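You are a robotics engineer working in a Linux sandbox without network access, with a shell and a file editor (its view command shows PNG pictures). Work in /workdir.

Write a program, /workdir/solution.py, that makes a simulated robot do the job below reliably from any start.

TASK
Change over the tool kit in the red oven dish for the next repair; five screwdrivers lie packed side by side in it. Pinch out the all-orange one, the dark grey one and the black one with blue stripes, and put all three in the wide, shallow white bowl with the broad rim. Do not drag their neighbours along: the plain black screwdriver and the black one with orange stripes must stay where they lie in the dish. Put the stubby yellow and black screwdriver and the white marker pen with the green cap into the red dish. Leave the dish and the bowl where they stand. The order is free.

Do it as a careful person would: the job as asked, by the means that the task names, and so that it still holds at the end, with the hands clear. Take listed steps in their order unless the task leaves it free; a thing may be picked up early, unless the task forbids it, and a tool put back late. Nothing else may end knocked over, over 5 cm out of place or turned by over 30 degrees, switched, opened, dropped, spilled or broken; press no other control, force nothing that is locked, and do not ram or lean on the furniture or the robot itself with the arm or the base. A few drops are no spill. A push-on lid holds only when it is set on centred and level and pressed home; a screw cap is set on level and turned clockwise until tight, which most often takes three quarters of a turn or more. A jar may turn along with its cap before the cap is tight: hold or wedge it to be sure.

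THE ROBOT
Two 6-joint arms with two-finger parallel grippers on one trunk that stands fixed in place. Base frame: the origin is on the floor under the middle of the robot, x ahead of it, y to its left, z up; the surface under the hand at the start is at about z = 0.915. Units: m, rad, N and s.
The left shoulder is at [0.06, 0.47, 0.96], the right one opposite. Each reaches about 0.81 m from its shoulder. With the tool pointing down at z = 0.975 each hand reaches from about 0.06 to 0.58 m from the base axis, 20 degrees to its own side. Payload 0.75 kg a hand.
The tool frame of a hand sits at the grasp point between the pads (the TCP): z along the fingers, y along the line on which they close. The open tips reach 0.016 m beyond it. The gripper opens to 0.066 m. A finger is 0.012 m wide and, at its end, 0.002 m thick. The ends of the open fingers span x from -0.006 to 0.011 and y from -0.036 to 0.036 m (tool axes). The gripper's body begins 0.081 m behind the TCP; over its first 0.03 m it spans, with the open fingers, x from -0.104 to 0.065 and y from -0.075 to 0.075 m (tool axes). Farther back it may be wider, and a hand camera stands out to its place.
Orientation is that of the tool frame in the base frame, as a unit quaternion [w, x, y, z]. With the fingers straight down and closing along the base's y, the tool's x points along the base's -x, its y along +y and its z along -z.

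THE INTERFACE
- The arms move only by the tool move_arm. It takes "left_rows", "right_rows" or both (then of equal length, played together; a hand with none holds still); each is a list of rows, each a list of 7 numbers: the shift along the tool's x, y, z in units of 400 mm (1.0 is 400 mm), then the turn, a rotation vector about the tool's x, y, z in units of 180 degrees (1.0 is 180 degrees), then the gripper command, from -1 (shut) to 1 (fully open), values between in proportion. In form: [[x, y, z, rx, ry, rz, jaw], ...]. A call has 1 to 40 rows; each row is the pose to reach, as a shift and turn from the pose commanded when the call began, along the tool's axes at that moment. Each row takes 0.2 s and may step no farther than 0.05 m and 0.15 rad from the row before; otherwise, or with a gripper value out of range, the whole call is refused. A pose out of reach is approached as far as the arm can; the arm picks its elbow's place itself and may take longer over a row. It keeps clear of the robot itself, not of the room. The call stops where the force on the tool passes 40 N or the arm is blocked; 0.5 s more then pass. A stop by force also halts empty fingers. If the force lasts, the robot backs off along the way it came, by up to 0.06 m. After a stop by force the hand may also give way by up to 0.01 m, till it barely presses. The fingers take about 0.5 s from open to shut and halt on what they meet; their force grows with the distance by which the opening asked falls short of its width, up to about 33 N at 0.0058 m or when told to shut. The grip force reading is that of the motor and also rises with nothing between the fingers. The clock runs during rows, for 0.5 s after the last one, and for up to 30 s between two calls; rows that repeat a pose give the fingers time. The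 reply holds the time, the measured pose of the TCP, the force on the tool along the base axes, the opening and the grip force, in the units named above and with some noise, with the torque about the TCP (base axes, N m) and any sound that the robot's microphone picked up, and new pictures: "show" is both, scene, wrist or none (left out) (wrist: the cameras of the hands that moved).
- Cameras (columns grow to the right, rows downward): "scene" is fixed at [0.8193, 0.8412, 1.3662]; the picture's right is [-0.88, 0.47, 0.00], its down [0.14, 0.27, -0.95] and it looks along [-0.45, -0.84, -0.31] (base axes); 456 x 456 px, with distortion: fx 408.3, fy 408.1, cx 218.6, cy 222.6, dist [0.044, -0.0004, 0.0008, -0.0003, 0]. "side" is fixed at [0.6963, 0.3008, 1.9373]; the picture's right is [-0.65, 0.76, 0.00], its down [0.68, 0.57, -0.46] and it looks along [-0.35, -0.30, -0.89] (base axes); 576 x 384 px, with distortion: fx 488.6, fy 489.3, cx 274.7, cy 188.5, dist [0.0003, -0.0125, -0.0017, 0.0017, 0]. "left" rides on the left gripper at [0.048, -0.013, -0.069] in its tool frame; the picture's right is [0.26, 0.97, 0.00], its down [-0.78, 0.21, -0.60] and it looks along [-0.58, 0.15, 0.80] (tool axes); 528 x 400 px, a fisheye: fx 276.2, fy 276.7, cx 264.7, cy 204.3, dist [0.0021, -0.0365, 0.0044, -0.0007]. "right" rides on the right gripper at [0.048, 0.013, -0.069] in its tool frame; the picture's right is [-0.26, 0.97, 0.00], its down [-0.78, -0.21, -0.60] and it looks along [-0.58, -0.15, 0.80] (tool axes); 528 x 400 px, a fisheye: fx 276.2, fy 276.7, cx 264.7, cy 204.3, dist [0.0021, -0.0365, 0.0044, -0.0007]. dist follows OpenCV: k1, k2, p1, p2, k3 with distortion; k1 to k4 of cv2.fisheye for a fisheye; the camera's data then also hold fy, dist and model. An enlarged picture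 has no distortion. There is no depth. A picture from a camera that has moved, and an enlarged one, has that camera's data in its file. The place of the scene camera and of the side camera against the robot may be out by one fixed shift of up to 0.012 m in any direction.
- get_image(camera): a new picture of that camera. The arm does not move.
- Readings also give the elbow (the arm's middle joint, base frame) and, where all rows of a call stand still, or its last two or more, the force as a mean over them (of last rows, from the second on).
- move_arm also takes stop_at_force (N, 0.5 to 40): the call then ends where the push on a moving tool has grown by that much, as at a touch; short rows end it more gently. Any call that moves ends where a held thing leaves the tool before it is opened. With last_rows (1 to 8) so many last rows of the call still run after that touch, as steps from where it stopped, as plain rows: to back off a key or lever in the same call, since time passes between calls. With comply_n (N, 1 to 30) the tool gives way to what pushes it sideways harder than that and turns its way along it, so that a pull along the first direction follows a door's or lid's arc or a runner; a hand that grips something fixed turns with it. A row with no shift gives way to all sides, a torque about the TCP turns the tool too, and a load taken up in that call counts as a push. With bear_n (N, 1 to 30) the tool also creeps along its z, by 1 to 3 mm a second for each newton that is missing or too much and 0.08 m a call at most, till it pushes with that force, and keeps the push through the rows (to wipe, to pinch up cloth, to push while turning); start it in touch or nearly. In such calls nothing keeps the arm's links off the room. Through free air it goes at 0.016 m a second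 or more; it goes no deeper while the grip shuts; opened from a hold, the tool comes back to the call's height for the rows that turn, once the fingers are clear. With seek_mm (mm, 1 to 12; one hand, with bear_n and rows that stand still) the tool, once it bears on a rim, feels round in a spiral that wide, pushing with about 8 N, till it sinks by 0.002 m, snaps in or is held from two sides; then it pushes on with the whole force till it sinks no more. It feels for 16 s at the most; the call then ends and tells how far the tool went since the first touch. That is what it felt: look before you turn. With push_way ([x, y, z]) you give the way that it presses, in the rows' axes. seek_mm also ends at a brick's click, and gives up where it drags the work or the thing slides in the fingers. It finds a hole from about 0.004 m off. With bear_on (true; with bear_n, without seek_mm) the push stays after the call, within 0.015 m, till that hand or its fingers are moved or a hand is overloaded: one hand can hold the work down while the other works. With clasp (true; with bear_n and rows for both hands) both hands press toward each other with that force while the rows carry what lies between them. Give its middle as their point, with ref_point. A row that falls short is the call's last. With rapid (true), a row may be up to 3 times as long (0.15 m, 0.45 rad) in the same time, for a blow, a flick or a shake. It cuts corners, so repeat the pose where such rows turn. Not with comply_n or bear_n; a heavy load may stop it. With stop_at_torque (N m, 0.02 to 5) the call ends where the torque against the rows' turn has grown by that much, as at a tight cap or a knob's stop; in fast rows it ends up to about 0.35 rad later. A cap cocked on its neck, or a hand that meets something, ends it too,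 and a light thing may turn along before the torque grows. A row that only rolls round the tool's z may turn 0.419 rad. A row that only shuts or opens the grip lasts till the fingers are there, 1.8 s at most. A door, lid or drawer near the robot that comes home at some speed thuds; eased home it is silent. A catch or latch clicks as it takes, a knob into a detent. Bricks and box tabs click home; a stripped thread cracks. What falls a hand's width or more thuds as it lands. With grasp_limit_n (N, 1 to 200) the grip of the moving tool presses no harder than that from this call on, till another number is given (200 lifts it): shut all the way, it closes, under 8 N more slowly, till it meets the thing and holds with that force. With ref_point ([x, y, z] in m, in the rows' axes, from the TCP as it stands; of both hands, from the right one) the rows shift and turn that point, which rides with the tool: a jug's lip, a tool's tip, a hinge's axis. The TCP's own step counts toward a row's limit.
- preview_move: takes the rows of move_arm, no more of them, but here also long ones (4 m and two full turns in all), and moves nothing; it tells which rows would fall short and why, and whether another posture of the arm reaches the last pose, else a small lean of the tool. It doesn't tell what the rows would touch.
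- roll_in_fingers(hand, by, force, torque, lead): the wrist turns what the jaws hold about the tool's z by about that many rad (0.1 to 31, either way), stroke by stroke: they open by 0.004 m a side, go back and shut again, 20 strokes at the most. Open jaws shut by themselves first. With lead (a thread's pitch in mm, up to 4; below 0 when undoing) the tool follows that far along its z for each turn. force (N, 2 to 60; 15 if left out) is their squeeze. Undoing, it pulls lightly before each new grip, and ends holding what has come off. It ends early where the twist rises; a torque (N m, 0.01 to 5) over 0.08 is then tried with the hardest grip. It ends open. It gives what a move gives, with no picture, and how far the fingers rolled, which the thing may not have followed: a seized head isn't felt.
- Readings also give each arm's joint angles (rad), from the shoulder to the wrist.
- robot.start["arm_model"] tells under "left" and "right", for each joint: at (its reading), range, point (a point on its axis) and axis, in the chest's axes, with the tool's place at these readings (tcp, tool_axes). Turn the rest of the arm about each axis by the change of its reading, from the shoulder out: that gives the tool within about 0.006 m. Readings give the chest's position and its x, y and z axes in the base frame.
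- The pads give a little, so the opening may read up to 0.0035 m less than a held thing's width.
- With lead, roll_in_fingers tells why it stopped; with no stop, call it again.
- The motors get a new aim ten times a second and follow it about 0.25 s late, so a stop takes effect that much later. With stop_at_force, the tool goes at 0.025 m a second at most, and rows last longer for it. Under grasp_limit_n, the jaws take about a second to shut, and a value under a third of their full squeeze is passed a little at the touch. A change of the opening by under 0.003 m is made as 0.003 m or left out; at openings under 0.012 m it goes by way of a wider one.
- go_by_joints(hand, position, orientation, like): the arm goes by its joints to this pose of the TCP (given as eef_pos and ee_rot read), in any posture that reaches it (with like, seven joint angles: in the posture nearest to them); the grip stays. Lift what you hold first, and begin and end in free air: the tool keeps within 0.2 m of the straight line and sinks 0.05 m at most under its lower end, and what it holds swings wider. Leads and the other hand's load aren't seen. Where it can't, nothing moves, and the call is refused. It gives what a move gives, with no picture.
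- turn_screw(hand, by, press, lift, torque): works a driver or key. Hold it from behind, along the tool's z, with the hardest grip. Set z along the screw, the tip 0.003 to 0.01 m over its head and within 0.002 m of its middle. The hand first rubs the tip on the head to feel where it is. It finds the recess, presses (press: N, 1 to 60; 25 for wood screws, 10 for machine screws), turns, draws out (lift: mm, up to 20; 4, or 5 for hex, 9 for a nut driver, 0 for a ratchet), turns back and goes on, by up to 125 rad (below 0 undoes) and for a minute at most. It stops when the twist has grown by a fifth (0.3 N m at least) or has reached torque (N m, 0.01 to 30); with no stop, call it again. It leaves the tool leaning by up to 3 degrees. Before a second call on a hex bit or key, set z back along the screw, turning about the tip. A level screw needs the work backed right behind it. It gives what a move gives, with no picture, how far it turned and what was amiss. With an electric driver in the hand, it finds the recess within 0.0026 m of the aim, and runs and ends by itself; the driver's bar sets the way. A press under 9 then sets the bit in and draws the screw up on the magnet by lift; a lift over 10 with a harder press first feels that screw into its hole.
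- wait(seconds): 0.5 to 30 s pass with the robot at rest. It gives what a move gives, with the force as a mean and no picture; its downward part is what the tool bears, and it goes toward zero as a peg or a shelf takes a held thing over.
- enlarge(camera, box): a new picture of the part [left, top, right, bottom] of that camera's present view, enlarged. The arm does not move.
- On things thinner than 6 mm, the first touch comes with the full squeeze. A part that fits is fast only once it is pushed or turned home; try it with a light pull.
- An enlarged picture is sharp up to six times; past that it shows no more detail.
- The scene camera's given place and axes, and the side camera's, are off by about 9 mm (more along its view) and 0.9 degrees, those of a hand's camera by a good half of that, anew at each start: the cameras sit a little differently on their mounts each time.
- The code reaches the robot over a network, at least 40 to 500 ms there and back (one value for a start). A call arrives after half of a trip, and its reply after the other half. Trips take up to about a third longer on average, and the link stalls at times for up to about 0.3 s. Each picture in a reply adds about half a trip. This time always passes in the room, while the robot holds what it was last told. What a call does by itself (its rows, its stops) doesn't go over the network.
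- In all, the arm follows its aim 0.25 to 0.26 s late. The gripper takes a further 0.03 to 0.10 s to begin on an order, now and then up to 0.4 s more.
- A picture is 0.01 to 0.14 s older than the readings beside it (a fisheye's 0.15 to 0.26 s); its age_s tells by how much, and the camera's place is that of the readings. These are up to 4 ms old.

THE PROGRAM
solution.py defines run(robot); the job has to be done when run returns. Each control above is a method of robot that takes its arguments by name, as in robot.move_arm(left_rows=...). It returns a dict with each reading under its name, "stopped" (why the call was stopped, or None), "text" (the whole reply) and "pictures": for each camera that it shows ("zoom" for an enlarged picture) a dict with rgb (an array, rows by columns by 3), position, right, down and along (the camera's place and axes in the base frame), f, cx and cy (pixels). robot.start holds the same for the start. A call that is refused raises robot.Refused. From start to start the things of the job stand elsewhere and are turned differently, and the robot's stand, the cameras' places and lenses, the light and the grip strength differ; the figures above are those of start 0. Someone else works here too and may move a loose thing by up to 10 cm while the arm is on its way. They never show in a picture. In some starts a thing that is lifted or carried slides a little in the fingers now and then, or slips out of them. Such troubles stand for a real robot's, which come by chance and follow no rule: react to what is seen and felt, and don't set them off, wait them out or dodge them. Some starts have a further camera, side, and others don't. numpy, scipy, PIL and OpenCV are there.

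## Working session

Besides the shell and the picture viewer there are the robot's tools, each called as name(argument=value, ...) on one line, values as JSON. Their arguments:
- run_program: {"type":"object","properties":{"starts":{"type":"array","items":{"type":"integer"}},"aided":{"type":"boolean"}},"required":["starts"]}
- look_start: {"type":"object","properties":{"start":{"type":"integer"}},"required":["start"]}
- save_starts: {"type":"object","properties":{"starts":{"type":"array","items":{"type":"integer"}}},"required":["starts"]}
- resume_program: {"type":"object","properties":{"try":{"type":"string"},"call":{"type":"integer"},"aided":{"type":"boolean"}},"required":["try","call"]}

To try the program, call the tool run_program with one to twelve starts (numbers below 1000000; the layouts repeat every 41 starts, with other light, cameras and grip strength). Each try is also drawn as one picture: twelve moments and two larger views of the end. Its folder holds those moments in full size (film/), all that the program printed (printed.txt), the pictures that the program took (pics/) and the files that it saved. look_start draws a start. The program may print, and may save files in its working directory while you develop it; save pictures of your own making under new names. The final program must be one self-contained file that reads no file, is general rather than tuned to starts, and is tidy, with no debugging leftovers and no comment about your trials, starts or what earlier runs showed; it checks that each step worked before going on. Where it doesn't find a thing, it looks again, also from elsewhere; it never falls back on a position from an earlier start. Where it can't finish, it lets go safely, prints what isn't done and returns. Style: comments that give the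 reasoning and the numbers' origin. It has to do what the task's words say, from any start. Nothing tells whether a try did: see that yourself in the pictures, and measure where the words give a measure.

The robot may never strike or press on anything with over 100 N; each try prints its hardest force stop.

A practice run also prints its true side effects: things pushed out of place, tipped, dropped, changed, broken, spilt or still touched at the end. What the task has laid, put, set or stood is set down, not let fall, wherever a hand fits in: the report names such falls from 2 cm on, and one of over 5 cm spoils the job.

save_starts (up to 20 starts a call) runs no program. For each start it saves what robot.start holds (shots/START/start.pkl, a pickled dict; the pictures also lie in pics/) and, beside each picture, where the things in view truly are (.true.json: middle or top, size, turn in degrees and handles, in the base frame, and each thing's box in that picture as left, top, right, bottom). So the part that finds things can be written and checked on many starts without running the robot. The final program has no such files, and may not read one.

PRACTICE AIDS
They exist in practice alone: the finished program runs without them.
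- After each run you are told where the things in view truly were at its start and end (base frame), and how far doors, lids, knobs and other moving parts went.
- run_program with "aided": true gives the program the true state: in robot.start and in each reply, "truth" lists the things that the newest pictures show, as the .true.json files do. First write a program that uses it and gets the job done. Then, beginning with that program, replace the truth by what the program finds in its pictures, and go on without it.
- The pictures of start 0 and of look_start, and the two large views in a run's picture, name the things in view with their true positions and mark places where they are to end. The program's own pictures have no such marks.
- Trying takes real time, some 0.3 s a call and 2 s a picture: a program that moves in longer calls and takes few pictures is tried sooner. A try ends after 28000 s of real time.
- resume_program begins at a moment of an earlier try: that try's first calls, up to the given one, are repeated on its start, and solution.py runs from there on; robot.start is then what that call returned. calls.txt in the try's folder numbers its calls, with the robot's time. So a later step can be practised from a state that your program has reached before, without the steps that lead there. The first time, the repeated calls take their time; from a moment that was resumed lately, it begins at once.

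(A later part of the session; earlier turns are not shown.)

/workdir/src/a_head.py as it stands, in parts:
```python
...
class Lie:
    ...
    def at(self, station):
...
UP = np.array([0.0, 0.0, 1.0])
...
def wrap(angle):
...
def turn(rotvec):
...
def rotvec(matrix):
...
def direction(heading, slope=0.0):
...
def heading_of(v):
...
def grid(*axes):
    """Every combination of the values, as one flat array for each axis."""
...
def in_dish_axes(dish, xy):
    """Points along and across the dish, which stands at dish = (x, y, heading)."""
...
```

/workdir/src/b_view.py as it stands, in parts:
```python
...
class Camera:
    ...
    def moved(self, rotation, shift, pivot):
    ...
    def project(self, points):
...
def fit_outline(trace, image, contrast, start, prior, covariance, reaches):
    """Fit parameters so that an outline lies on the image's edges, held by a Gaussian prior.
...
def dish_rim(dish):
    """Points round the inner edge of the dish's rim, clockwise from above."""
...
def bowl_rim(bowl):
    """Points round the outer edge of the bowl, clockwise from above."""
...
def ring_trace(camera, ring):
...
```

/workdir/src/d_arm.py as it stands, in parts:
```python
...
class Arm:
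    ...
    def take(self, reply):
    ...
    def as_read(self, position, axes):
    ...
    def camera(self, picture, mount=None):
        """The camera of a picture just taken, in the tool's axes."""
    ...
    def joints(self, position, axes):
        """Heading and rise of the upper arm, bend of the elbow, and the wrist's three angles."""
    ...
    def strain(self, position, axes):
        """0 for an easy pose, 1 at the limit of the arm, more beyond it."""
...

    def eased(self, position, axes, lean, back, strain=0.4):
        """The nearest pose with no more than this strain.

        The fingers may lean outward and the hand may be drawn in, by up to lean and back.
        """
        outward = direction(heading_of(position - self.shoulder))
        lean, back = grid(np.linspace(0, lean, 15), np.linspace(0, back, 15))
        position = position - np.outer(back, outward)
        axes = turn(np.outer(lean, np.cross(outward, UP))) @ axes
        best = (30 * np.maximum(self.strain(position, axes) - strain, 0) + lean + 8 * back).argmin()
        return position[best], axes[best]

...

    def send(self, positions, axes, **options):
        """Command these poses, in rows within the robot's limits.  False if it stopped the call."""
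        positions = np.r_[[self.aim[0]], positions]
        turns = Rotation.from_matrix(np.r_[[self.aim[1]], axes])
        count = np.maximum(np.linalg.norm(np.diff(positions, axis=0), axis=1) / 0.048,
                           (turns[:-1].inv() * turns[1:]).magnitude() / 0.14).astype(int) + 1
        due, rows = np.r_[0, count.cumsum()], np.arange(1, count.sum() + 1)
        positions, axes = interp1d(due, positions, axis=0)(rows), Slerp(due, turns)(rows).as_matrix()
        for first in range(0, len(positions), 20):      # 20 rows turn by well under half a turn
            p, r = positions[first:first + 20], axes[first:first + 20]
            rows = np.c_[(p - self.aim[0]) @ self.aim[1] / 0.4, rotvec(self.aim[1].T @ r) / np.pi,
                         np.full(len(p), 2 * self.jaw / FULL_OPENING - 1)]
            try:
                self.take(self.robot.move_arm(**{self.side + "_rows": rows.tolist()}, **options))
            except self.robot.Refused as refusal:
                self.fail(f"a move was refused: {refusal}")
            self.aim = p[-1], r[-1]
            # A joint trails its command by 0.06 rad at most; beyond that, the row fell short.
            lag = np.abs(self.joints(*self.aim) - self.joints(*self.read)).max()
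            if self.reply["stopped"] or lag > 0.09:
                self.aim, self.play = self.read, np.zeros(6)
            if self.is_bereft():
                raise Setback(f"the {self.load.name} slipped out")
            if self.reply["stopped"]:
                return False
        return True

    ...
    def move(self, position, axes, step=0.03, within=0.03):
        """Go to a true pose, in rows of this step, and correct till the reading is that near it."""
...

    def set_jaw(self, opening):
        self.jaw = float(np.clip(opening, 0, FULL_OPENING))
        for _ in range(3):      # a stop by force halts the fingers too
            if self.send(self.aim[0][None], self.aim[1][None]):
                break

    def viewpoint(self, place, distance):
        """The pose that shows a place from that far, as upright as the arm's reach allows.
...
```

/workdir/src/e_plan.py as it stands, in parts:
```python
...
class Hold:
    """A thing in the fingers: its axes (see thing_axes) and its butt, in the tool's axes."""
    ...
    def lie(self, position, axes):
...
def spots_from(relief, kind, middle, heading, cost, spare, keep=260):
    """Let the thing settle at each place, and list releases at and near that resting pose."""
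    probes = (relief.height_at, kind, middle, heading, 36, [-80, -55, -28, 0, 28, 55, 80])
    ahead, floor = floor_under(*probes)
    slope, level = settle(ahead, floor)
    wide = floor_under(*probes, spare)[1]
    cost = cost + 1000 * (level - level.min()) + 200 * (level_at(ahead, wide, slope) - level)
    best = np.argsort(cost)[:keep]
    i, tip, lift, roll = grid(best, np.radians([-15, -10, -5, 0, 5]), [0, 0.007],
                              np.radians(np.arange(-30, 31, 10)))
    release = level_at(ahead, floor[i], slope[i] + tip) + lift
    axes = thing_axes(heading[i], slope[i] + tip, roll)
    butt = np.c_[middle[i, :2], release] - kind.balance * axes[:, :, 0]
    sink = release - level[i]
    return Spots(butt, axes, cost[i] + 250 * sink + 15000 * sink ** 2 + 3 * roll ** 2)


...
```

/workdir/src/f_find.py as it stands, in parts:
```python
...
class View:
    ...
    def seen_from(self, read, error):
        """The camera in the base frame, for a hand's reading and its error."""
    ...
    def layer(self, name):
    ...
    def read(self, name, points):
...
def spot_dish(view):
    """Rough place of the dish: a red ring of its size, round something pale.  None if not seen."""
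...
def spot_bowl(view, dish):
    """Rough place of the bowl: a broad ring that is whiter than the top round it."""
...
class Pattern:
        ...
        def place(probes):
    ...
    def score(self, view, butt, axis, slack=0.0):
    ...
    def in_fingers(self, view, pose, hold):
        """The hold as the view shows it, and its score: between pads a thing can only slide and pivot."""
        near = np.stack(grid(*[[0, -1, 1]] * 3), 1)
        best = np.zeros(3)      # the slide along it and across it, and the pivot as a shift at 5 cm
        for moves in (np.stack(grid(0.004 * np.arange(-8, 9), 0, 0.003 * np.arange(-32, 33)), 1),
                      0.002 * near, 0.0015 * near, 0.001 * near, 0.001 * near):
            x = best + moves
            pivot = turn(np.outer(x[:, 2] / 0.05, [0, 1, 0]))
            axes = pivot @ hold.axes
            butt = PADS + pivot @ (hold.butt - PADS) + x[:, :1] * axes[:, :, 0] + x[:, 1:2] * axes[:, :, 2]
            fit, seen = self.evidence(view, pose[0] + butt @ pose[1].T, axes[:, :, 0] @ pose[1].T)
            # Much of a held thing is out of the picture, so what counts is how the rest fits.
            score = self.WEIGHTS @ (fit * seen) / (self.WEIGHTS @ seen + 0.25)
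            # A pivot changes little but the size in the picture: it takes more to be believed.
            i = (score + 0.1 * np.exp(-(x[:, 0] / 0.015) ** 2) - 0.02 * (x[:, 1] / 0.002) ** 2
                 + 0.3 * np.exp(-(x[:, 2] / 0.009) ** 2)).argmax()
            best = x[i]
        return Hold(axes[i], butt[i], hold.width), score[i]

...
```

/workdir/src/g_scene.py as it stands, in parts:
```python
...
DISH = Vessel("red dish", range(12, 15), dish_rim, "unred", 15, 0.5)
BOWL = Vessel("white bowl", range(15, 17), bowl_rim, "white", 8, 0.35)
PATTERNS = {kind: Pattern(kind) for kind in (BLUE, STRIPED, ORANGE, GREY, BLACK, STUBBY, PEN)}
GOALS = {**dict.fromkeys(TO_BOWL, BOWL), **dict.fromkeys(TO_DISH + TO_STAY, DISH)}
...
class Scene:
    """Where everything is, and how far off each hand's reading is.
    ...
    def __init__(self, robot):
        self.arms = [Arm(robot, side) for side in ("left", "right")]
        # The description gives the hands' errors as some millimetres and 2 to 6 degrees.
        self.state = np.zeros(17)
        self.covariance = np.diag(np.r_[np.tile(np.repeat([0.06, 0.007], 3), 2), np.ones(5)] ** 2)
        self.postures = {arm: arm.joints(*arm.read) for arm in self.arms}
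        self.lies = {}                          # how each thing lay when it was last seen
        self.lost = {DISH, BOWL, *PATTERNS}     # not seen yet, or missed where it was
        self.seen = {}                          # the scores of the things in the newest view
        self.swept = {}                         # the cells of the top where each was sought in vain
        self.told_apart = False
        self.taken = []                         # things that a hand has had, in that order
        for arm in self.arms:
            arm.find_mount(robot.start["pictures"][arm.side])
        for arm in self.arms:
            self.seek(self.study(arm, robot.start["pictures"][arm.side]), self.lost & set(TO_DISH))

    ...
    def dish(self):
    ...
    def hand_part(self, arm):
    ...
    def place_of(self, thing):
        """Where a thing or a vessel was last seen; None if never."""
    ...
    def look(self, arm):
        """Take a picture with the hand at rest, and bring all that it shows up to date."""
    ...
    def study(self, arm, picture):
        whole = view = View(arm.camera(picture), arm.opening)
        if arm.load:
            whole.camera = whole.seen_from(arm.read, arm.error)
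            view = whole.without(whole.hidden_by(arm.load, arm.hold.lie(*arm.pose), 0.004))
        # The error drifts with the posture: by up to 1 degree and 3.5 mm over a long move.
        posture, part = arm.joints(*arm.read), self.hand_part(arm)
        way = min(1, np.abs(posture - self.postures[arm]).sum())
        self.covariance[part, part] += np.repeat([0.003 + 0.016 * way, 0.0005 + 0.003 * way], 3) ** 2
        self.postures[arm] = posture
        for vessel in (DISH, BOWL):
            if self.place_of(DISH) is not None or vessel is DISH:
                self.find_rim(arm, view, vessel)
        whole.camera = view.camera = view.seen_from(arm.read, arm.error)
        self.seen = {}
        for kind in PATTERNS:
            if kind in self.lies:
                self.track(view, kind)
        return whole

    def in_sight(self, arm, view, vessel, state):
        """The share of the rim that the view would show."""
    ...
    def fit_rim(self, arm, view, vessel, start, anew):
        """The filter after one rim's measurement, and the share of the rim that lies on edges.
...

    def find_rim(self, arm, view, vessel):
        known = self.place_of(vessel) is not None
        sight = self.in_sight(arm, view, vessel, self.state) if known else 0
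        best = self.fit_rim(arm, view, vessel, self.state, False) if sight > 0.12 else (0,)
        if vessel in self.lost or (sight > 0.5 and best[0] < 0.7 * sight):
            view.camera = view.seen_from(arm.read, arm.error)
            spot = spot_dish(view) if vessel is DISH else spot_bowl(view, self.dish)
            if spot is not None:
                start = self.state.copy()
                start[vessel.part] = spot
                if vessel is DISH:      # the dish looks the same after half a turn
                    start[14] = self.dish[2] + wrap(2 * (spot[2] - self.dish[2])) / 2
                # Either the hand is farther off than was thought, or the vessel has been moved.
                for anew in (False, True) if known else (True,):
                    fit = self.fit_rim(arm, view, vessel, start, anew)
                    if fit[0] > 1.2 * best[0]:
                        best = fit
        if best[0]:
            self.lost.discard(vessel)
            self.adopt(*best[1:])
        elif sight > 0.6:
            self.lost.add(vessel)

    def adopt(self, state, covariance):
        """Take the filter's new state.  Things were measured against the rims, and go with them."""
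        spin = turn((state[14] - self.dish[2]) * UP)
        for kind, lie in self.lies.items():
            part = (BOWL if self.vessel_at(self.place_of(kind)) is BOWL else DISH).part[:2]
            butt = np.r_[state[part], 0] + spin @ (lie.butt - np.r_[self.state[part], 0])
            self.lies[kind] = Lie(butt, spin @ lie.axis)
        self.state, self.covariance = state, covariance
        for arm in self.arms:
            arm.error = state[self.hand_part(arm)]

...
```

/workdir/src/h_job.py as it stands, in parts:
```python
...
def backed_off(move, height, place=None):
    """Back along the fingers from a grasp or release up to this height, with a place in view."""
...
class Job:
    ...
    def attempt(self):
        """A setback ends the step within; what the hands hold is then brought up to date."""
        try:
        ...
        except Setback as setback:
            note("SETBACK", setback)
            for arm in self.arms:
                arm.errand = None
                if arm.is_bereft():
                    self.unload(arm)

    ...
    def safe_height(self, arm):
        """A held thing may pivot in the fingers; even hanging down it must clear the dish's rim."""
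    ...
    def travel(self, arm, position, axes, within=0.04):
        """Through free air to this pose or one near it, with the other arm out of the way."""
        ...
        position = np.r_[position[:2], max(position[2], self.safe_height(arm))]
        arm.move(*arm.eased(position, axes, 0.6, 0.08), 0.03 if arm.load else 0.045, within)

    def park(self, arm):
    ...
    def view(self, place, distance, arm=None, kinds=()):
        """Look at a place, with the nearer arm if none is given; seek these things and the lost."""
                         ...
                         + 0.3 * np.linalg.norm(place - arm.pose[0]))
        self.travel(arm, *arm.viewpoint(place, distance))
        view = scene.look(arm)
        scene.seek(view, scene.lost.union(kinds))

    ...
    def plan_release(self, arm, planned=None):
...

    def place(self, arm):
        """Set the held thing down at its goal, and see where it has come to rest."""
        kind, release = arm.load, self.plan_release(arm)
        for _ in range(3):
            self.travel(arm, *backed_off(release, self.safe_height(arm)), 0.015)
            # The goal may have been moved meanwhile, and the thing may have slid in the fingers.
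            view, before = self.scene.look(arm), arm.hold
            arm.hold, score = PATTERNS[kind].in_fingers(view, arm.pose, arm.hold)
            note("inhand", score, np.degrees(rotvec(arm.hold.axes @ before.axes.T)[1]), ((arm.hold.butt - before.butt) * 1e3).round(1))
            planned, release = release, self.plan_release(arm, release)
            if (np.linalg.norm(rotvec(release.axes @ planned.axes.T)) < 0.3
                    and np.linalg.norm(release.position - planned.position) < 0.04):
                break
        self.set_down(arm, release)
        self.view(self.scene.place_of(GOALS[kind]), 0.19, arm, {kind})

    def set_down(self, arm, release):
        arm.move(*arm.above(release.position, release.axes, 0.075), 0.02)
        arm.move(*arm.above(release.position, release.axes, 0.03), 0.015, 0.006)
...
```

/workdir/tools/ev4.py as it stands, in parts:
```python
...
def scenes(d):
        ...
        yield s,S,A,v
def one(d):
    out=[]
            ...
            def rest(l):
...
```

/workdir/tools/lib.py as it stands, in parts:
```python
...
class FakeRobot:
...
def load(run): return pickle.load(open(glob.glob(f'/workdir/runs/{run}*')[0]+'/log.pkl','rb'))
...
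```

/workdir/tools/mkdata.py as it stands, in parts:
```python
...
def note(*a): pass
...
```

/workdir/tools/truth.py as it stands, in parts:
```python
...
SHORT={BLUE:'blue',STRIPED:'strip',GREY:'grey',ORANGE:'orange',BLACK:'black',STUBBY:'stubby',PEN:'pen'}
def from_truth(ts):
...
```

View /workdir/view/a.png

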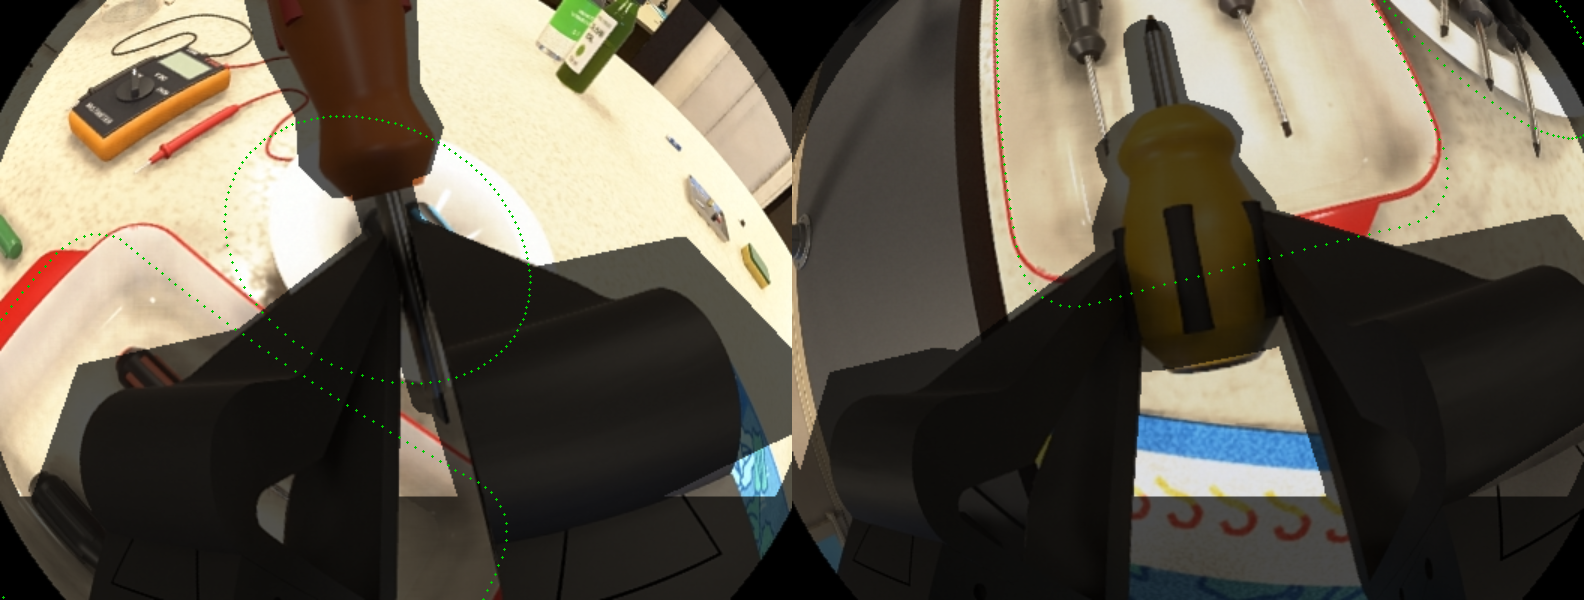

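```bash
cd /workdir && cat tools/calls.py; python tools/calls.py 017_start58 56 69; python tools/calls.py 017_start58 83 92; awk '$1>=45 && $1<=56' runs/017_start58/notes.txt | cut -c1-220
```

```text
exec(open('/workdir/tools/lib.py').read())
L=load(sys.argv[1]); a,b=int(sys.argv[2]),int(sys.argv[3])
arms={h:Arm(FakeRobot(L[0][2]),h) for h in('left','right')}
for i in range(a,b+1):
    m,kw,r=L[i]
    for h in arms:
        if h+'_rows' in kw:
            A=arms[h]; A.take(r); print(i,h[0],len(kw[h+'_rows']),A.read[0].round(3),'z',A.read[1][:,2].round(2),'q',np.array(r[h+'_joint angles']).round(2),'F',np.array(r[h+'_force']).round(0),round(r[h+'_opening'],4),r['stopped'] or '',[l for l in r['text'].split('\n') if not l.startswith(('left','right','chest','time','truth')) and 'pics' not in l][:2])
56 r 4 [ 0.405 -0.108  0.94 ] z [-0.05  0.33 -0.94] q [0.7  0.4  0.   1.45 0.32 1.12 2.13] F [2. 2. 6.] 0.0253  []
57 r 1 [ 0.404 -0.108  0.939] z [-0.05  0.33 -0.94] q [0.7  0.4  0.   1.45 0.32 1.12 2.14] F [-9. -7.  1.] 0.004  []
58 r 3 [ 0.405 -0.109  0.967] z [-0.05  0.31 -0.95] q [0.7  0.39 0.   1.38 0.3  1.22 2.18] F [  1.  -0. -11.] 0.004  []
59 r 5 [ 0.403 -0.109  1.094] z [-0.05  0.33 -0.94] q [0.7  0.38 0.   0.96 0.29 1.61 2.29] F [ -0.   1. -10.] 0.004  []
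60 r 20 [ 0.491 -0.139  1.095] z [ 0.5   0.15 -0.85] q [ 0.74  0.32  0.    1.12 -0.25  1.21  0.11] F [18. 17.  8.] 0.0043  []
61 r 20 [ 0.525 -0.125  1.096] z [ 0.83  0.21 -0.52] q [ 0.79  0.24  0.    1.46 -0.8   0.65 -2.03] F [15. 16.  3.] 0.0043  []
62 r 6 [ 0.52  -0.109  1.1  ] z [ 0.85  0.3  -0.43] q [ 0.8   0.22  0.    1.54 -0.97  0.51 -2.67] F [13. 16.  2.] 0.0043  []
63 r 1 [ 0.52  -0.109  1.1  ] z [ 0.85  0.3  -0.43] q [ 0.8   0.22  0.    1.54 -0.97  0.51 -2.67] F [13. 16.  0.] 0.0043  []
64 r 20 [ 0.569 -0.12   1.092] z [ 0.82  0.16 -0.54] q [ 0.75  0.39  0.    1.23 -0.71  0.74 -0.5 ] F [-16. -15.  -8.] 0.0043  []
65 r 20 [ 0.597 -0.119  1.066] z [ 0.71  0.12 -0.69] q [ 0.69  0.58  0.    0.9  -0.45  0.98  1.66] F [-22. -18. -10.] 0.0043  []
66 r 10 [ 0.604 -0.115  1.051] z [ 0.63  0.14 -0.76] q [ 0.66  0.68  0.    0.74 -0.32  1.1   2.76] F [-25. -18. -11.] 0.0043  []
67 r 4 [ 0.598 -0.116  1.001] z [ 0.55  0.08 -0.83] q [ 0.67  0.73  0.    0.76 -0.31  1.14  2.74] F [-6. -6. -0.] 0.0043  []
68 r 4 [ 0.603 -0.114  0.974] z [ 0.55  0.08 -0.83] q [ 0.67  0.76  0.    0.8  -0.33  1.08  2.76] F [1. 2. 4.] 0.0043  []
69 r 1 [ 0.603 -0.114  0.973] z [ 0.55  0.08 -0.83] q [ 0.67  0.76  0.    0.8  -0.33  1.08  2.76] F [-2. -4. -2.] 0.0173  []
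83 r 4 [ 0.673 -0.31   0.954] z [ 0.54  0.01 -0.84] q [ 0.3   0.66  0.    1.03 -0.2   0.9  -2.79] F [26.  8. -2.] 0.027  []
84 r 4 [ 0.693 -0.302  1.059] z [ 0.71  0.06 -0.7 ] q [ 0.31  0.59  0.    0.91 -0.22  0.87 -2.77] F [ 1. -2. -9.] 0.027  []
85 r 20 [ 0.569 -0.287  1.061] z [ 0.36  0.31 -0.88] q [ 0.27  0.33  0.    1.2   0.22  1.17 -0.57] F [18.  5.  1.] 0.027  []
86 r 20 [ 0.428 -0.257  1.069] z [-0.01  0.61 -0.79] q [0.24 0.08 0.   1.58 0.66 1.36 1.61] F [17.  5.  2.] 0.027  []
87 r 1 [ 0.422 -0.256  1.071] z [-0.03  0.63 -0.78] q [0.24 0.07 0.   1.6  0.68 1.38 1.72] F [16.  5.  2.] 0.027  []
88 r 1 [ 0.421 -0.256  1.072] z [-0.03  0.62 -0.78] q [0.24 0.07 0.   1.6  0.68 1.38 1.72] F [17.  4.  1.] 0.027  []
89 r 6 [ 0.422 -0.166  1.02 ] z [-0.07  0.65 -0.76] q [0.44 0.21 0.   1.59 0.73 1.18 1.75] F [-14.  -7.  -3.] 0.027  []
90 r 3 [ 0.425 -0.167  0.978] z [-0.07  0.66 -0.75] q [0.43 0.26 0.   1.67 0.78 1.1  1.64] F [3. 1. 6.] 0.027  []
91 r 5 [ 0.425 -0.167  0.946] z [-0.07  0.65 -0.76] q [0.43 0.3  0.   1.72 0.82 1.03 1.58] F [2. 0. 7.] 0.027  []
92 r 1 [ 0.424 -0.166  0.944] z [-0.07  0.65 -0.76] q [0.43 0.3  0.   1.73 0.81 1.01 1.58] F [2. 0. 4.] 0.044  []
 47 look r z=1.067 err=[  6 -63 -25   2   7   4] lost=['pen', 'grey'] bowl[-2 -1] blue 0.77[-5 -1  0] stubby 0.90[-4 -1 -2]
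 47 seek r z=1.067 err=[  6 -63 -25   2   7   4] lost=['pen'] bowl[-2 -1] blue 0.77[-5 -1  0] stubby 0.90[-4 -1 -2] grey 0.60[ 1 -2  1]
 47 == plan orange right 4.2056 [-0.97  0.   -0.26] [0.101 0.    0.038] [ 0.01  0.33 -0.95] [1.26 1.13]
 50 look r z=1.043 err=[ -3 -42 -27   3   6   0] lost=['pen'] bowl[-2 -1] strip 0.64[-1  1  0] orange 0.89[0 0 0] black 0.75[ 2 -1 -2]
 50 seek r z=1.043 err=[ -3 -42 -27   3   6   0] lost=['pen'] bowl[-2 -1] strip 0.64[-1  1  0] orange 0.90[ 1  1 -1] black 0.75[ 2 -1 -2]
 50 again True 1.0571 [ 1.7 -0.6 -1. ]
 54 look r z=0.973 err=[ -3 -42 -27   3   6   0] lost=['pen'] bowl[-2 -1] orange 0.59[-3  1  0] black 0.48[-3  0 -1]
 54 again True 0.0000 [-0.1  3.7  1. ]
 56 at grasp [-1.7  1.2 -0.6]
```

```bash
cd /workdir && cat > /tmp/rim2.py <<'EOF'
exec(open('/workdir/tools/ev4.py').read().split("def one(d)")[0])
d='runs/'+sys.argv[1]; ims=[]; rng=np.random.default_rng(0)
prev=None
for s,S,A,v in scenes(d):
    if s['i'] in eval(sys.argv[2]):
        res=[]
        def trace(x):
            cam=v.seen_from(A.read,x); return ring_trace(cam,dish_rim(S.dish))
        cov=np.diag(np.repeat([.04,.008],3)**2)
        for t in range(60):
            x0=A.error+np.r_[rng.normal(0,.05,3),0,0,0]
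            x,c,sh=fit_outline(trace,v.layer('unred'),15,x0,A.error,cov,(22,14,9,5,3,3))
            res.append((sh,*x))
        res=np.array(sorted(res))[::-1]; print(s['i'],(A.error*1e3).round()); print((res[:4]*1e3).round())
        v.camera=v.seen_from(A.read,res[0,1:])
        im=v.in_tool.picture['rgb'][...,::-1].copy(); im[np.isnan(v.veil)]//=3
        im=cv2.resize(im,None,fx=1.2,fy=1.2)
        for ring in (dish_rim(S.dish),bowl_rim(S.bowl)):
            for p in v.camera.project(ring): cv2.circle(im,tuple(np.rint((p+.5)*1.2-.5).astype(int)),1,(0,200,0),-1)
        ims.append(im)
cv2.imwrite('view/a.png',np.hstack(ims))
EOF
python /tmp/rim2.py 017_start58 "(63,88)"; grep " look r" runs/017_start58/notes.txt | cut -c1-62
```

```text
63 [ -3. -42. -27.   3.   6.  -0.]
[[245.  30. -24.  52.  -7.  15.   2.]
 [245.  30. -24.  52.  -7.  15.   2.]
 [245.  30. -24.  52.  -7.  15.   2.]
 [245.  30. -24.  52.  -7.  15.   2.]]
88 [-29. -62. -32.  -3.  14.  -5.]
[[404. -28. -38. -35.   1.  -2.  -4.]
 [404. -28. -38. -35.   1.  -1.  -4.]
 [404. -28. -38. -35.   1.  -1.  -4.]
 [404. -28. -38. -35.   1.  -2.  -4.]]
  0 look r z=1.162 err=[ 21 -62 -10   2   8   0] lost=['blue',
  3 look r z=1.129 err=[ 10 -67 -18   4   9   3] lost=['blue',
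  5 look r z=1.042 err=[  4 -60 -13  -1   6   2] lost=['pen', 
  8 look r z=0.972 err=[  4 -60 -13  -1   6   2] lost=['pen', 
 14 look r z=1.118 err=[ 20 -45  -1   2   7   5] lost=['pen', 
 23 look r z=1.063 err=[  6 -62 -17   3   9   5] lost=['blue',
 26 look r z=1.047 err=[ -8 -54 -28   1   6  -1] lost=['pen'] 
 29 look r z=0.974 err=[ -9 -59 -30   1   6  -2] lost=['pen'] 
 38 look r z=1.109 err=[ 10 -45 -12   1   7   5] lost=['pen'] 
 47 look r z=1.067 err=[  6 -63 -25   2   7   4] lost=['pen', 
 50 look r z=1.043 err=[ -3 -42 -27   3   6   0] lost=['pen'] 
 54 look r z=0.973 err=[ -3 -42 -27   3   6   0] lost=['pen'] 
 63 look r z=1.100 err=[ -3 -42 -27   3   6   0] lost=['pen'] 
 74 look r z=1.071 err=[  6 -63 -28   2   6   4] lost=['pen', 
 77 look r z=1.050 err=[  8 -60  -2  -1  10   3] lost=['pen'] 
 80 look r z=0.968 err=[  6 -56   0  -2  11   4] lost=['pen'] 
 88 look r z=1.071 err=[-29 -62 -32  -3  14  -5] lost=['pen'] 
 97 look r z=1.116 err=[  4 -65 -34   2   8   4] lost=['pen'] 
 99 look r z=1.122 err=[ 13 -59 -23   4   7   5] lost=['pen'] 
101 look r z=1.165 err=[-10 -65 -32   6   4   1] lost=['pen'] 
103 look r z=1.190 err=[ -5 -61 -33   6   6   6] lost=['pen'] 
132 look r z=1.126 err=[  7 -63 -30   3   8   4] lost=[] bowl[
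134 look r z=1.086 err=[  3 -62 -27   2   6   4] lost=[] bowl[
```

View /workdir/view/a.png

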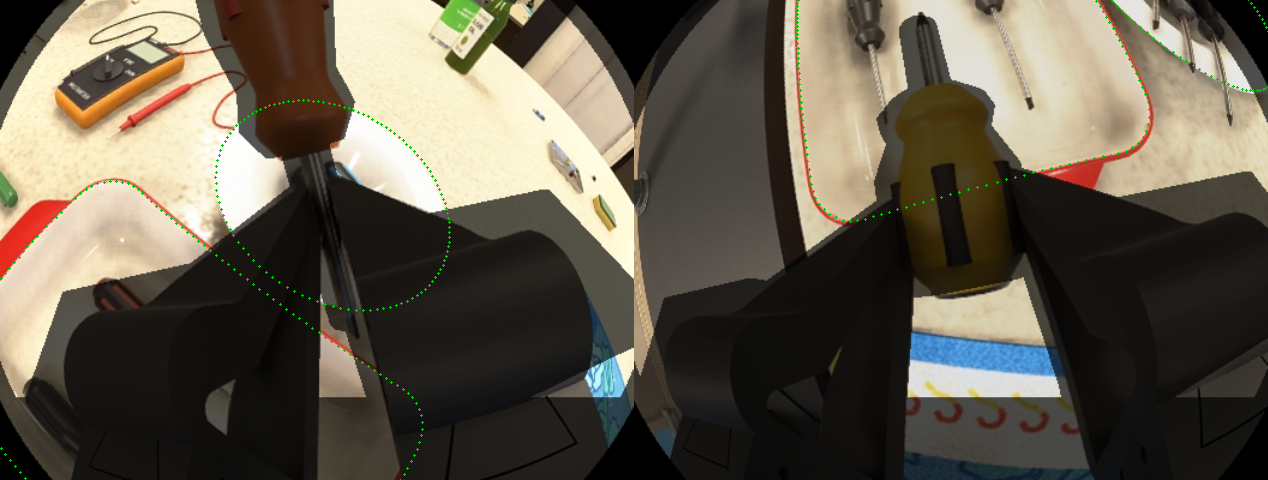

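```bash
cd /workdir && cp -r src /tmp/src_017 && python - <<'EOF'
p='src/g_scene.py'; s=open(p).read()
s=s.replace('''        # The error drifts with the posture: by up to 1 degree and 3.5 mm over a long move.
        posture, part = arm.joints(*arm.read), self.hand_part(arm)
        way = min(1, np.abs(posture - self.postures[arm]).sum())
''','''        # The error drifts with the posture: by some 1 degree and 3.5 mm once the joints have turned
        # by 1 rad in all, and by twice that once the wrist has swung round.
        posture, part = arm.joints(*arm.read), self.hand_part(arm)
        way = np.interp(np.abs(posture - self.postures[arm]).sum(), [0, 1, 5], [0, 1, 2])
''')
s=s.replace('''        self.postures[arm] = posture
        for vessel in (DISH, BOWL):''','''        self.postures[arm] = posture
        self.seen = {}
        for vessel in (DISH, BOWL):''')
s=s.replace('''        whole.camera = view.camera = view.seen_from(arm.read, arm.error)
        self.seen = {}
''','''        whole.camera = view.camera = view.seen_from(arm.read, arm.error)
''')
old=s[s.index("    def find_rim("):s.index("    def adopt(")]
new='''    def guesses(self, arm, view, vessel, sight):
        """Other states to fit a rim from, each with whether the vessel's place is taken anew."""
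        if sight > 0.12:
            # One fit reaches some 4 degrees, and the hand's lean can change by more than that.
            for lean in 0.06 * np.r_[np.eye(3), -np.eye(3)]:
                start = self.state.copy()
                start[self.hand_part(arm)[:3]] += lean
                yield start, False
        if sight > 0.5 or vessel in self.lost:
            view.camera = view.seen_from(arm.read, arm.error)
            spot = spot_dish(view) if vessel is DISH else spot_bowl(view, self.dish)
            if spot is not None:
                start = self.state.copy()
                start[vessel.part] = spot
                if vessel is DISH:      # the dish looks the same after half a turn
                    start[14] = self.dish[2] + wrap(2 * (spot[2] - self.dish[2])) / 2
                # Either the hand is farther off than was thought, or the vessel has been moved.
                if self.place_of(vessel) is not None:
                    yield start, False
                yield start, True

    def find_rim(self, arm, view, vessel):
        known = self.place_of(vessel) is not None
        sight = self.in_sight(arm, view, vessel, self.state) if known else 0
        best = self.fit_rim(arm, view, vessel, self.state, False) if sight > 0.12 else (0,)
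        if vessel in self.lost or best[0] < 0.8 * sight:
            for start, anew in self.guesses(arm, view, vessel, sight):
                fit = self.fit_rim(arm, view, vessel, start, anew)
                if fit[0] > (1.2 if anew else 1.1) * best[0]:
                    best = fit
        if best[0]:
            self.lost.discard(vessel)
            self.seen[vessel] = best[0]
            self.adopt(*best[1:])
        elif sight > 0.6:
            self.lost.add(vessel)

'''
s=s.replace(old,new)
s=s.replace("# the scores of the things in the newest view","# the scores of what the newest view shows")
open(p,'w').write(s)
EOF
cat > tools/ev5.py <<'EOF'
# replay the rims of logged runs through the present filter; errors of held things against the truth
exec(open('/workdir/tools/lib.py').read())
from multiprocessing import Pool
cv2.setNumThreads(1)
INV={v:k for k,v in SHORT.items()}
Scene.seek=lambda *a:None
def one(d):
    L=pickle.load(open(d+'/log.pkl','rb')); S=Scene(FakeRobot(L[0][2])); out=[]
    fr=Scene.find_rim; sights={}
    def frim(S,arm,view,vessel):
        fr(S,arm,view,vessel); sights[vessel]=S.in_sight(arm,view,vessel,S.state)
    S.find_rim=partial(frim,S)
    for s in pickle.load(open(d+'/snap.pkl','rb')):
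        if s['i']==0: continue
        A=S.arms[s['side']=='right']; r=L[s['i']][2]; A.take(r); A.load=INV.get(s['load']); A.hold=s['load'] and Hold(*s['hold'])
        t0=time.process_time(); S.study(A,r['pictures'][A.side]); t0=time.process_time()-t0
        dt,b,Lt=from_truth(s['truth'].values())
        def rel(state,err):
            dd=state[12:15].copy(); dd[2]=dt[2]+wrap(2*(dd[2]-dt[2]))/2
            pose=A.read[0]+err[3:],turn(err[:3])@A.read[1]
            p=A.hold.lie(*pose).at(A.load.length/2) if A.load else pose[0]+pose[1][:,2]*.1
            return np.r_[in_dish_axes(dd,p),p[2]]*1e3
        new,old=rel(S.state,A.error),rel(s['state'],s['error']); tr=None
        if A.load and A.load in Lt:
            q=Lt[A.load].at(A.load.length/2); tr=np.r_[in_dish_axes(dt,q),q[2]]*1e3
        out.append((d[5:],s['i'],s['load'],[(S.seen.get(v,0),sights.get(v,0)) for v in(DISH,BOWL)],new,old,tr,t0))
    return out
if __name__=='__main__':
    with Pool(2) as p: R=sum(p.map(one,[os.path.dirname(f) for pre in sys.argv[1:] for f in sorted(glob.glob(f'runs/{pre}*/snap.pkl'))]),[])
    pickle.dump(R,open('/tmp/R5.pkl','wb'))
    H=[r for r in R if r[6] is not None]
    for j,n in((4,'new'),(5,'old')):
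        e=np.array([r[j]-r[6] for r in H]); print(n,len(e),e.mean(0).round(1),e.std(0).round(1),np.sort(np.linalg.norm(e[:,:2],axis=1))[-5:].round())
    print('t',np.mean([r[7] for r in R]))
    for r in R:
        goal=r[3][GOALS[INV[r[2]]] is BOWL] if r[2] else None
        if np.linalg.norm(r[4]-r[5])>4 or (goal and not goal[0]): print(r[0],r[1],r[2],np.round(r[3],2).ravel(),'new-old',(r[4]-r[5]).round(),'' if r[6] is None else 'new-true %s'%(r[4]-r[6]).round())
    for v in(0,1):
        a=np.array([r[3][v] for r in R]); a=a[a[:,1]>.15]; print('share/sight',np.percentile(a[:,0]/a[:,1],[2,5,10,25,50,75]).round(2))
EOF
ls runs/016*/snap.pkl | wc -l; time python tools/ev5.py 016 017
```

```text
6
new 70 [ 0.3  1.4 -1.7] [3.  2.  3.5] [ 7.  7.  7.  8. 10.]
old 70 [ 0.1  1.4 -1.9] [3.6 2.8 3.6] [ 7.  7.  9. 17. 18.]
t 0.06457796760722898
016_start112 92 None [0.19 0.19 0.41 0.43] new-old [-3. -1. -3.] 
016_start112 95 None [0.   0.   0.   0.07] new-old [-3. -1. -3.] 
016_start37 47 None [0.24 0.26 0.91 0.93] new-old [ 5. -0.  0.] 
016_start4 24 None [0.11 0.13 0.95 0.95] new-old [-3. -0. -2.] 
016_start4 47 None [0.11 0.15 0.92 0.94] new-old [-4.  2.  0.] 
017_start49 63 None [0.32 0.32 0.12 0.12] new-old [ 4. -0. -0.] 
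017_start56 73 None [0.32 0.32 0.31 0.39] new-old [3. 3. 2.] 
017_start56 76 None [0.   0.   0.28 0.35] new-old [2. 4. 1.] 
017_start57 69 None [0.24 0.24 0.41 0.42] new-old [1. 2. 4.] 
017_start57 72 None [0.   0.   0.12 0.15] new-old [1. 3. 3.] 
017_start58 63 orange [0.24 0.24 0.33 0.39] new-old [-10. -14.   5.] new-true [-4.  3. -3.]
017_start58 88 stubby [0.4  0.4  0.2  0.21] new-old [15.  4.  0.] new-true [-0. -2. -2.]
share/sight [0.62 0.69 0.78 0.87 0.93 1.  ]
share/sight [0.55 0.73 0.81 0.93 0.97 1.  ]
real	0m17.855s
user	0m30.269s
sys	0m2.476s
```

```bash
cd /workdir && python tools/calls.py 017_start51 103 112 | cut -c1-260; cat tools/lag.py; python tools/lag.py 017_start51 left 104 110; awk '$1>=100 && $1<=111' runs/017_start51/notes.txt | cut -c1-200
```

```text
103 l 3 [0.32  0.212 1.   ] z [ 0.28 -0.02 -0.96] q [ 0.89 -0.08  0.    1.89 -0.23  1.15 -2.18] F [ 1. -2.  6.] 0.037  []
104 l 3 [0.32  0.211 0.96 ] z [ 0.28 -0.01 -0.96] q [ 0.9  -0.03  0.    1.98 -0.26  1.02 -2.14] F [ 3. -0.  8.] 0.037  []
105 l 1 [0.32 0.21 0.96] z [ 0.28 -0.01 -0.96] q [ 0.9  -0.03  0.    1.98 -0.26  1.02 -2.14] F [ 1. -2.  7.] 0.037  []
106 l 1 [0.316 0.212 0.953] z [ 0.28  0.   -0.96] q [ 0.91 -0.03  0.    2.   -0.27  1.01 -2.1 ] F [ 6. -7.  4.] 0.037  []
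107 l 3 [0.317 0.211 0.928] z [ 0.28 -0.01 -0.96] q [ 0.91  0.    0.    2.05 -0.28  0.92 -2.08] F [-1. -5. 19.] 0.0374  []
108 l 1 [0.317 0.211 0.928] z [ 0.29 -0.01 -0.96] q [ 0.91  0.    0.    2.06 -0.28  0.92 -2.07] F [-3. -3. 20.] 0.0374  []
109 l 1 [0.317 0.212 0.928] z [ 0.29 -0.01 -0.96] q [ 0.91  0.    0.    2.06 -0.29  0.91 -2.08] F [-0. -1. -1.] 0.0239 stopped in row 1 (left hand): the force on the tool passed its limit at 40 N (the readings are from after the stop); the commanded pose is no
110 l 1 [0.317 0.212 0.928] z [ 0.29 -0.01 -0.96] q [ 0.91  0.    0.    2.06 -0.29  0.92 -2.08] F [-2.  0.  0.] 0.0155  ['stops so far: 1, the hardest at 40 N']
111 l 3 [0.317 0.214 0.959] z [ 0.28  0.   -0.96] q [ 0.91 -0.04  0.    1.99 -0.26  1.03 -2.11] F [ -0.   0. -10.] 0.0155  ['stops so far: 1, the hardest at 40 N']
112 l 4 [0.318 0.213 1.052] z [ 0.29 -0.   -0.96] q [ 0.91 -0.11  0.    1.75 -0.24  1.32 -2.19] F [ 1.  0. -9.] 0.0155  ['stops so far: 1, the hardest at 40 N']
exec(open('/workdir/tools/lib.py').read())
L=load(sys.argv[1]); h=sys.argv[2]; a,b=int(sys.argv[3]),int(sys.argv[4])
A=Arm(FakeRobot(L[0][2]),h); aim=A.read
for i,(m,kw,r) in enumerate(L):
    if h+'_rows' not in kw: continue
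    rows=np.array(kw[h+'_rows']); P=aim[0]+rows[:,:3]*.4@aim[1].T; R=aim[1]@turn(rows[:,3:6]*np.pi)
    Q=A.joints(P,R); A.take(r); q=A.joints(*A.read); aim=P[-1],R[-1]
    if r['stopped']: aim=A.read
    if a<=i<=b: print(i,len(rows),A.read[0].round(3),q.round(2),'lag',np.rint(1e3*(Q[-1]-q)).astype(int),'minbend %.2f maxpitch %.2f roll %.2f'%(Q[:,2].min(),Q[:,4].max(),np.abs(Q[:,5]).max()),r['stopped'] or '', [l[:150] for l in r['text'].split('\n') if not l.startswith(('left','right','chest','time','truth')) and 'pics' not in l][:1])
104 3 [0.32  0.211 0.96 ] [-0.9   1.41  1.78  0.26  1.02  2.14] lag [-2 -4  7 -5 -7  2] minbend 1.73 maxpitch 1.10 roll 2.17  []
105 1 [0.32 0.21 0.96] [-0.9   1.41  1.78  0.26  1.02  2.14] lag [-1 -3  6 -5 -5  1] minbend 1.79 maxpitch 1.02 roll 2.14  []
106 1 [0.316 0.212 0.953] [-0.91  1.41  1.81  0.27  1.01  2.1 ] lag [  2  10   2 -12  -2   9] minbend 1.81 maxpitch 1.00 roll 2.11  []
107 3 [0.317 0.211 0.928] [-0.91  1.37  1.86  0.28  0.92  2.08] lag [  5  -7   9 -11  -9   5] minbend 1.83 maxpitch 0.97 roll 2.10  []
108 1 [0.317 0.211 0.928] [-0.91  1.37  1.86  0.28  0.91  2.07] lag [  6 -13  12 -13 -10   6] minbend 1.87 maxpitch 0.90 roll 2.08  []
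109 1 [0.317 0.212 0.928] [-0.91  1.37  1.86  0.29  0.91  2.08] lag [  6 -15   8 -20  -5   4] minbend 1.87 maxpitch 0.90 roll 2.08 stopped in row 1 (left hand): the force on the tool passed its limit at 40 N (the readings are from after the stop); the commanded pose is now the measured one ['stops so far: 1, the hardest at 40 N']
110 1 [0.317 0.212 0.928] [-0.91  1.37  1.86  0.28  0.91  2.08] lag [-3  1  2  6 -6 -3] minbend 1.86 maxpitch 0.91 roll 2.08  ['stops so far: 1, the hardest at 40 N']
102 look l z=1.038 err=[  1 -65 -62  -2  -5   9] lost=[] bowl[0 0] strip 0.52[5 5 0] black 0.59[ 7  0 -1] pen 0.91[-6  1  0]
102 seek l z=1.038 err=[  1 -65 -62  -2  -5   9] lost=[] bowl[0 0] strip 0.52[5 5 0] black 0.59[ 7  0 -1] pen 0.91[-6  1  1]
102 again True 1.0571 [1.5 3.5 1. ]
105 look l z=0.960 err=[  1 -65 -62  -2  -5   9] lost=[] bowl[0 0] pen 0.79[-8 -3  0]
105 again True 1.0571 [-4.2  1.2 -1. ]
108 at grasp [ 0.7 -0.8  3.2]
109 STOP move_arm stopped in row 1 (left hand): the force on the tool passed its limit at 40 N (the readings are from after the stop); the commanded pose is now the measured one
110 shut 0.0155 0.0170 32.9000
```

```bash
cd /workdir && python - <<'EOF'
import re
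p='src/d_arm.py'; s=open(p).read()
old=s[s.index("    def eased("):s.index("    def send(")]
new='''    def eased(self, position, axes, lean, back, beside=None):
        """The nearest easy pose; the fingers may lean outward and the hand may be drawn in.

        If the hand is to go straight between it and the pose beside, it may be as hard as that,
        and the wrist must not have to swing round on the way.
        """
        outward = direction(heading_of(position - self.shoulder))
        lean, back = grid(np.linspace(0, lean, 15), np.linspace(0, back, 15))
        position = position - np.outer(back, outward)
        axes = turn(np.outer(lean, np.cross(outward, UP))) @ axes
        cost, allowed = lean + 8 * back, 0.4
        if beside:
            allowed = max(allowed, self.strain(*beside))
            rolls = [self.joints(*self.as_read(*pose))[..., 5] for pose in ((position, axes), beside)]
            cost += 100 * (np.abs(rolls[0] - rolls[1]) > 2)
        best = (cost + 30 * np.maximum(self.strain(position, axes) - allowed, 0)).argmin()
        return position[best], axes[best]

    def above(self, position, axes, height):
        """The pose that much higher.  Among things the hand rises steeply and keeps its lean."""
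        return self.eased(position + height * UP, axes, 5 * max(height - 0.035, 0), 0.6 * height,
                          (position, axes))

'''
s=s.replace(old,new)
s=s.replace('''    def set_jaw(self, opening):
        self.jaw =''','''    def set_jaw(self, opening):
        # Friction alone reads as up to 10 N.  With more, the hand bears on something: it eases off
        # by less than the joints' dead band, so that the fingers do not scrape.
        if self.reply[self.side + "_force"][2] > 12:
            self.send(self.aim[0][None] + 0.003 * UP, self.aim[1][None])
        self.jaw =''')
open(p,'w').write(s)

p='src/e_plan.py'; s=open(p).read()
s=s.replace("[0, 0.007],\n","[0.002, 0.008],\n")
open(p,'w').write(s)

p='src/f_find.py'; s=open(p).read()
s=s.replace("return Hold(axes[i], butt[i], hold.width), score[i]","return Hold(axes[i], butt[i], hold.width)")
s=s.replace('"""The hold as the view shows it, and its score: between pads a thing can only slide and pivot."""','"""The hold as the view shows it: between pads a thing can only slide and pivot."""')
open(p,'w').write(s)

p='src/h_job.py'; s=open(p).read()
s=s.replace('note("SETBACK", setback)','print(f"Setback: {setback}.")')
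s=''.join(l for l in s.splitlines(True) if not l.strip().startswith('note('))
s=s.replace('''        arm.move(*arm.eased(position, axes, 0.6, 0.08), 0.03 if arm.load else 0.045, within)
''','''        then = arm.errand and (arm.errand.position, arm.errand.axes)
        arm.move(*arm.eased(position, axes, 0.6, 0.08, then), 0.03 if arm.load else 0.045, within)
''')
s=s.replace('''        self.travel(arm, *arm.viewpoint(place, distance))
''','''        arm.errand = None
        self.travel(arm, *arm.viewpoint(place, distance))
''')
old=s[s.index("    def place(self"):s.index("    def set_down(")]
new='''    def place(self, arm):
        """Set the held thing down at its goal, and see where it has come to rest."""
        scene, kind, release = self.scene, arm.load, self.plan_release(arm)
        for again in range(3):
            self.travel(arm, *backed_off(release, self.safe_height(arm)), 0.015)
            # The thing may have slid in the fingers, and the goal may have been moved meanwhile.
            arm.hold = PATTERNS[kind].in_fingers(scene.look(arm), arm.pose, arm.hold)
            unsure = not again and GOALS[kind] not in scene.seen
            if unsure:
                scene.lost.add(GOALS[kind])
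            planned, release = release, self.plan_release(arm, release)
            if (not unsure and np.linalg.norm(rotvec(release.axes @ planned.axes.T)) < 0.3
                    and np.linalg.norm(release.position - planned.position) < 0.04):
                break
        self.set_down(arm, release)
        self.view(scene.place_of(GOALS[kind]), 0.19, arm, {kind})

'''
s=s.replace(old,new)
open(p,'w').write(s)
EOF
awk 'length>100{print FILENAME":"FNR": "length}' src/*.py | tr '\n' ' '; which flake8 pyflakes pycodestyle black; python -c "import pyflakes" 
```

```text
src/a_head.py:62: 101 src/b_view.py:28: 101 src/b_view.py:33: 101 src/b_view.py:119: 101 src/d_arm.py:63: 102 src/d_arm.py:113: 102 src/d_arm.py:130: 101 src/d_arm.py:167: 104 src/e_plan.py:188: 104 src/f_find.py:18: 104 src/f_find.py:78: 107 src/f_find.py:87: 107 src/f_find.py:90: 103 src/f_find.py:102: 102 src/f_find.py:161: 105 src/f_find.py:183: 103 src/f_find.py:202: 106 src/f_find.py:203: 109 src/f_find.py:207: 109 src/f_find.py:209: 104 src/f_find.py:255: 103 src/f_find.py:263: 110 src/f_find.py:265: 116 src/f_find.py:296: 107 src/f_find.py:307: 101 src/f_find.py:313: 105 src/g_scene.py:69: 101 src/g_scene.py:80: 101 src/g_scene.py:122: 101 src/g_scene.py:152: 103 src/g_scene.py:215: 104 src/g_scene.py:219: 104 src/g_scene.py:235: 118 src/g_scene.py:269: 111 src/h_job.py:102: 102 src/h_job.py:232: 102 which: no flake8 in (/usr/local/sbin:/usr/local/bin:/usr/sbin:/usr/bin:/sbin:/bin)
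which: no pyflakes in (/usr/local/sbin:/usr/local/bin:/usr/sbin:/usr/bin:/sbin:/bin)
which: no pycodestyle in (/usr/local/sbin:/usr/local/bin:/usr/sbin:/usr/bin:/sbin:/bin)
which: no black in (/usr/local/sbin:/usr/local/bin:/usr/sbin:/usr/bin:/sbin:/bin)
Traceback (most recent call last):
  File "<string>", line 1, in <module>
    import pyflakes
ModuleNotFoundError: No module named 'pyflakes'
```

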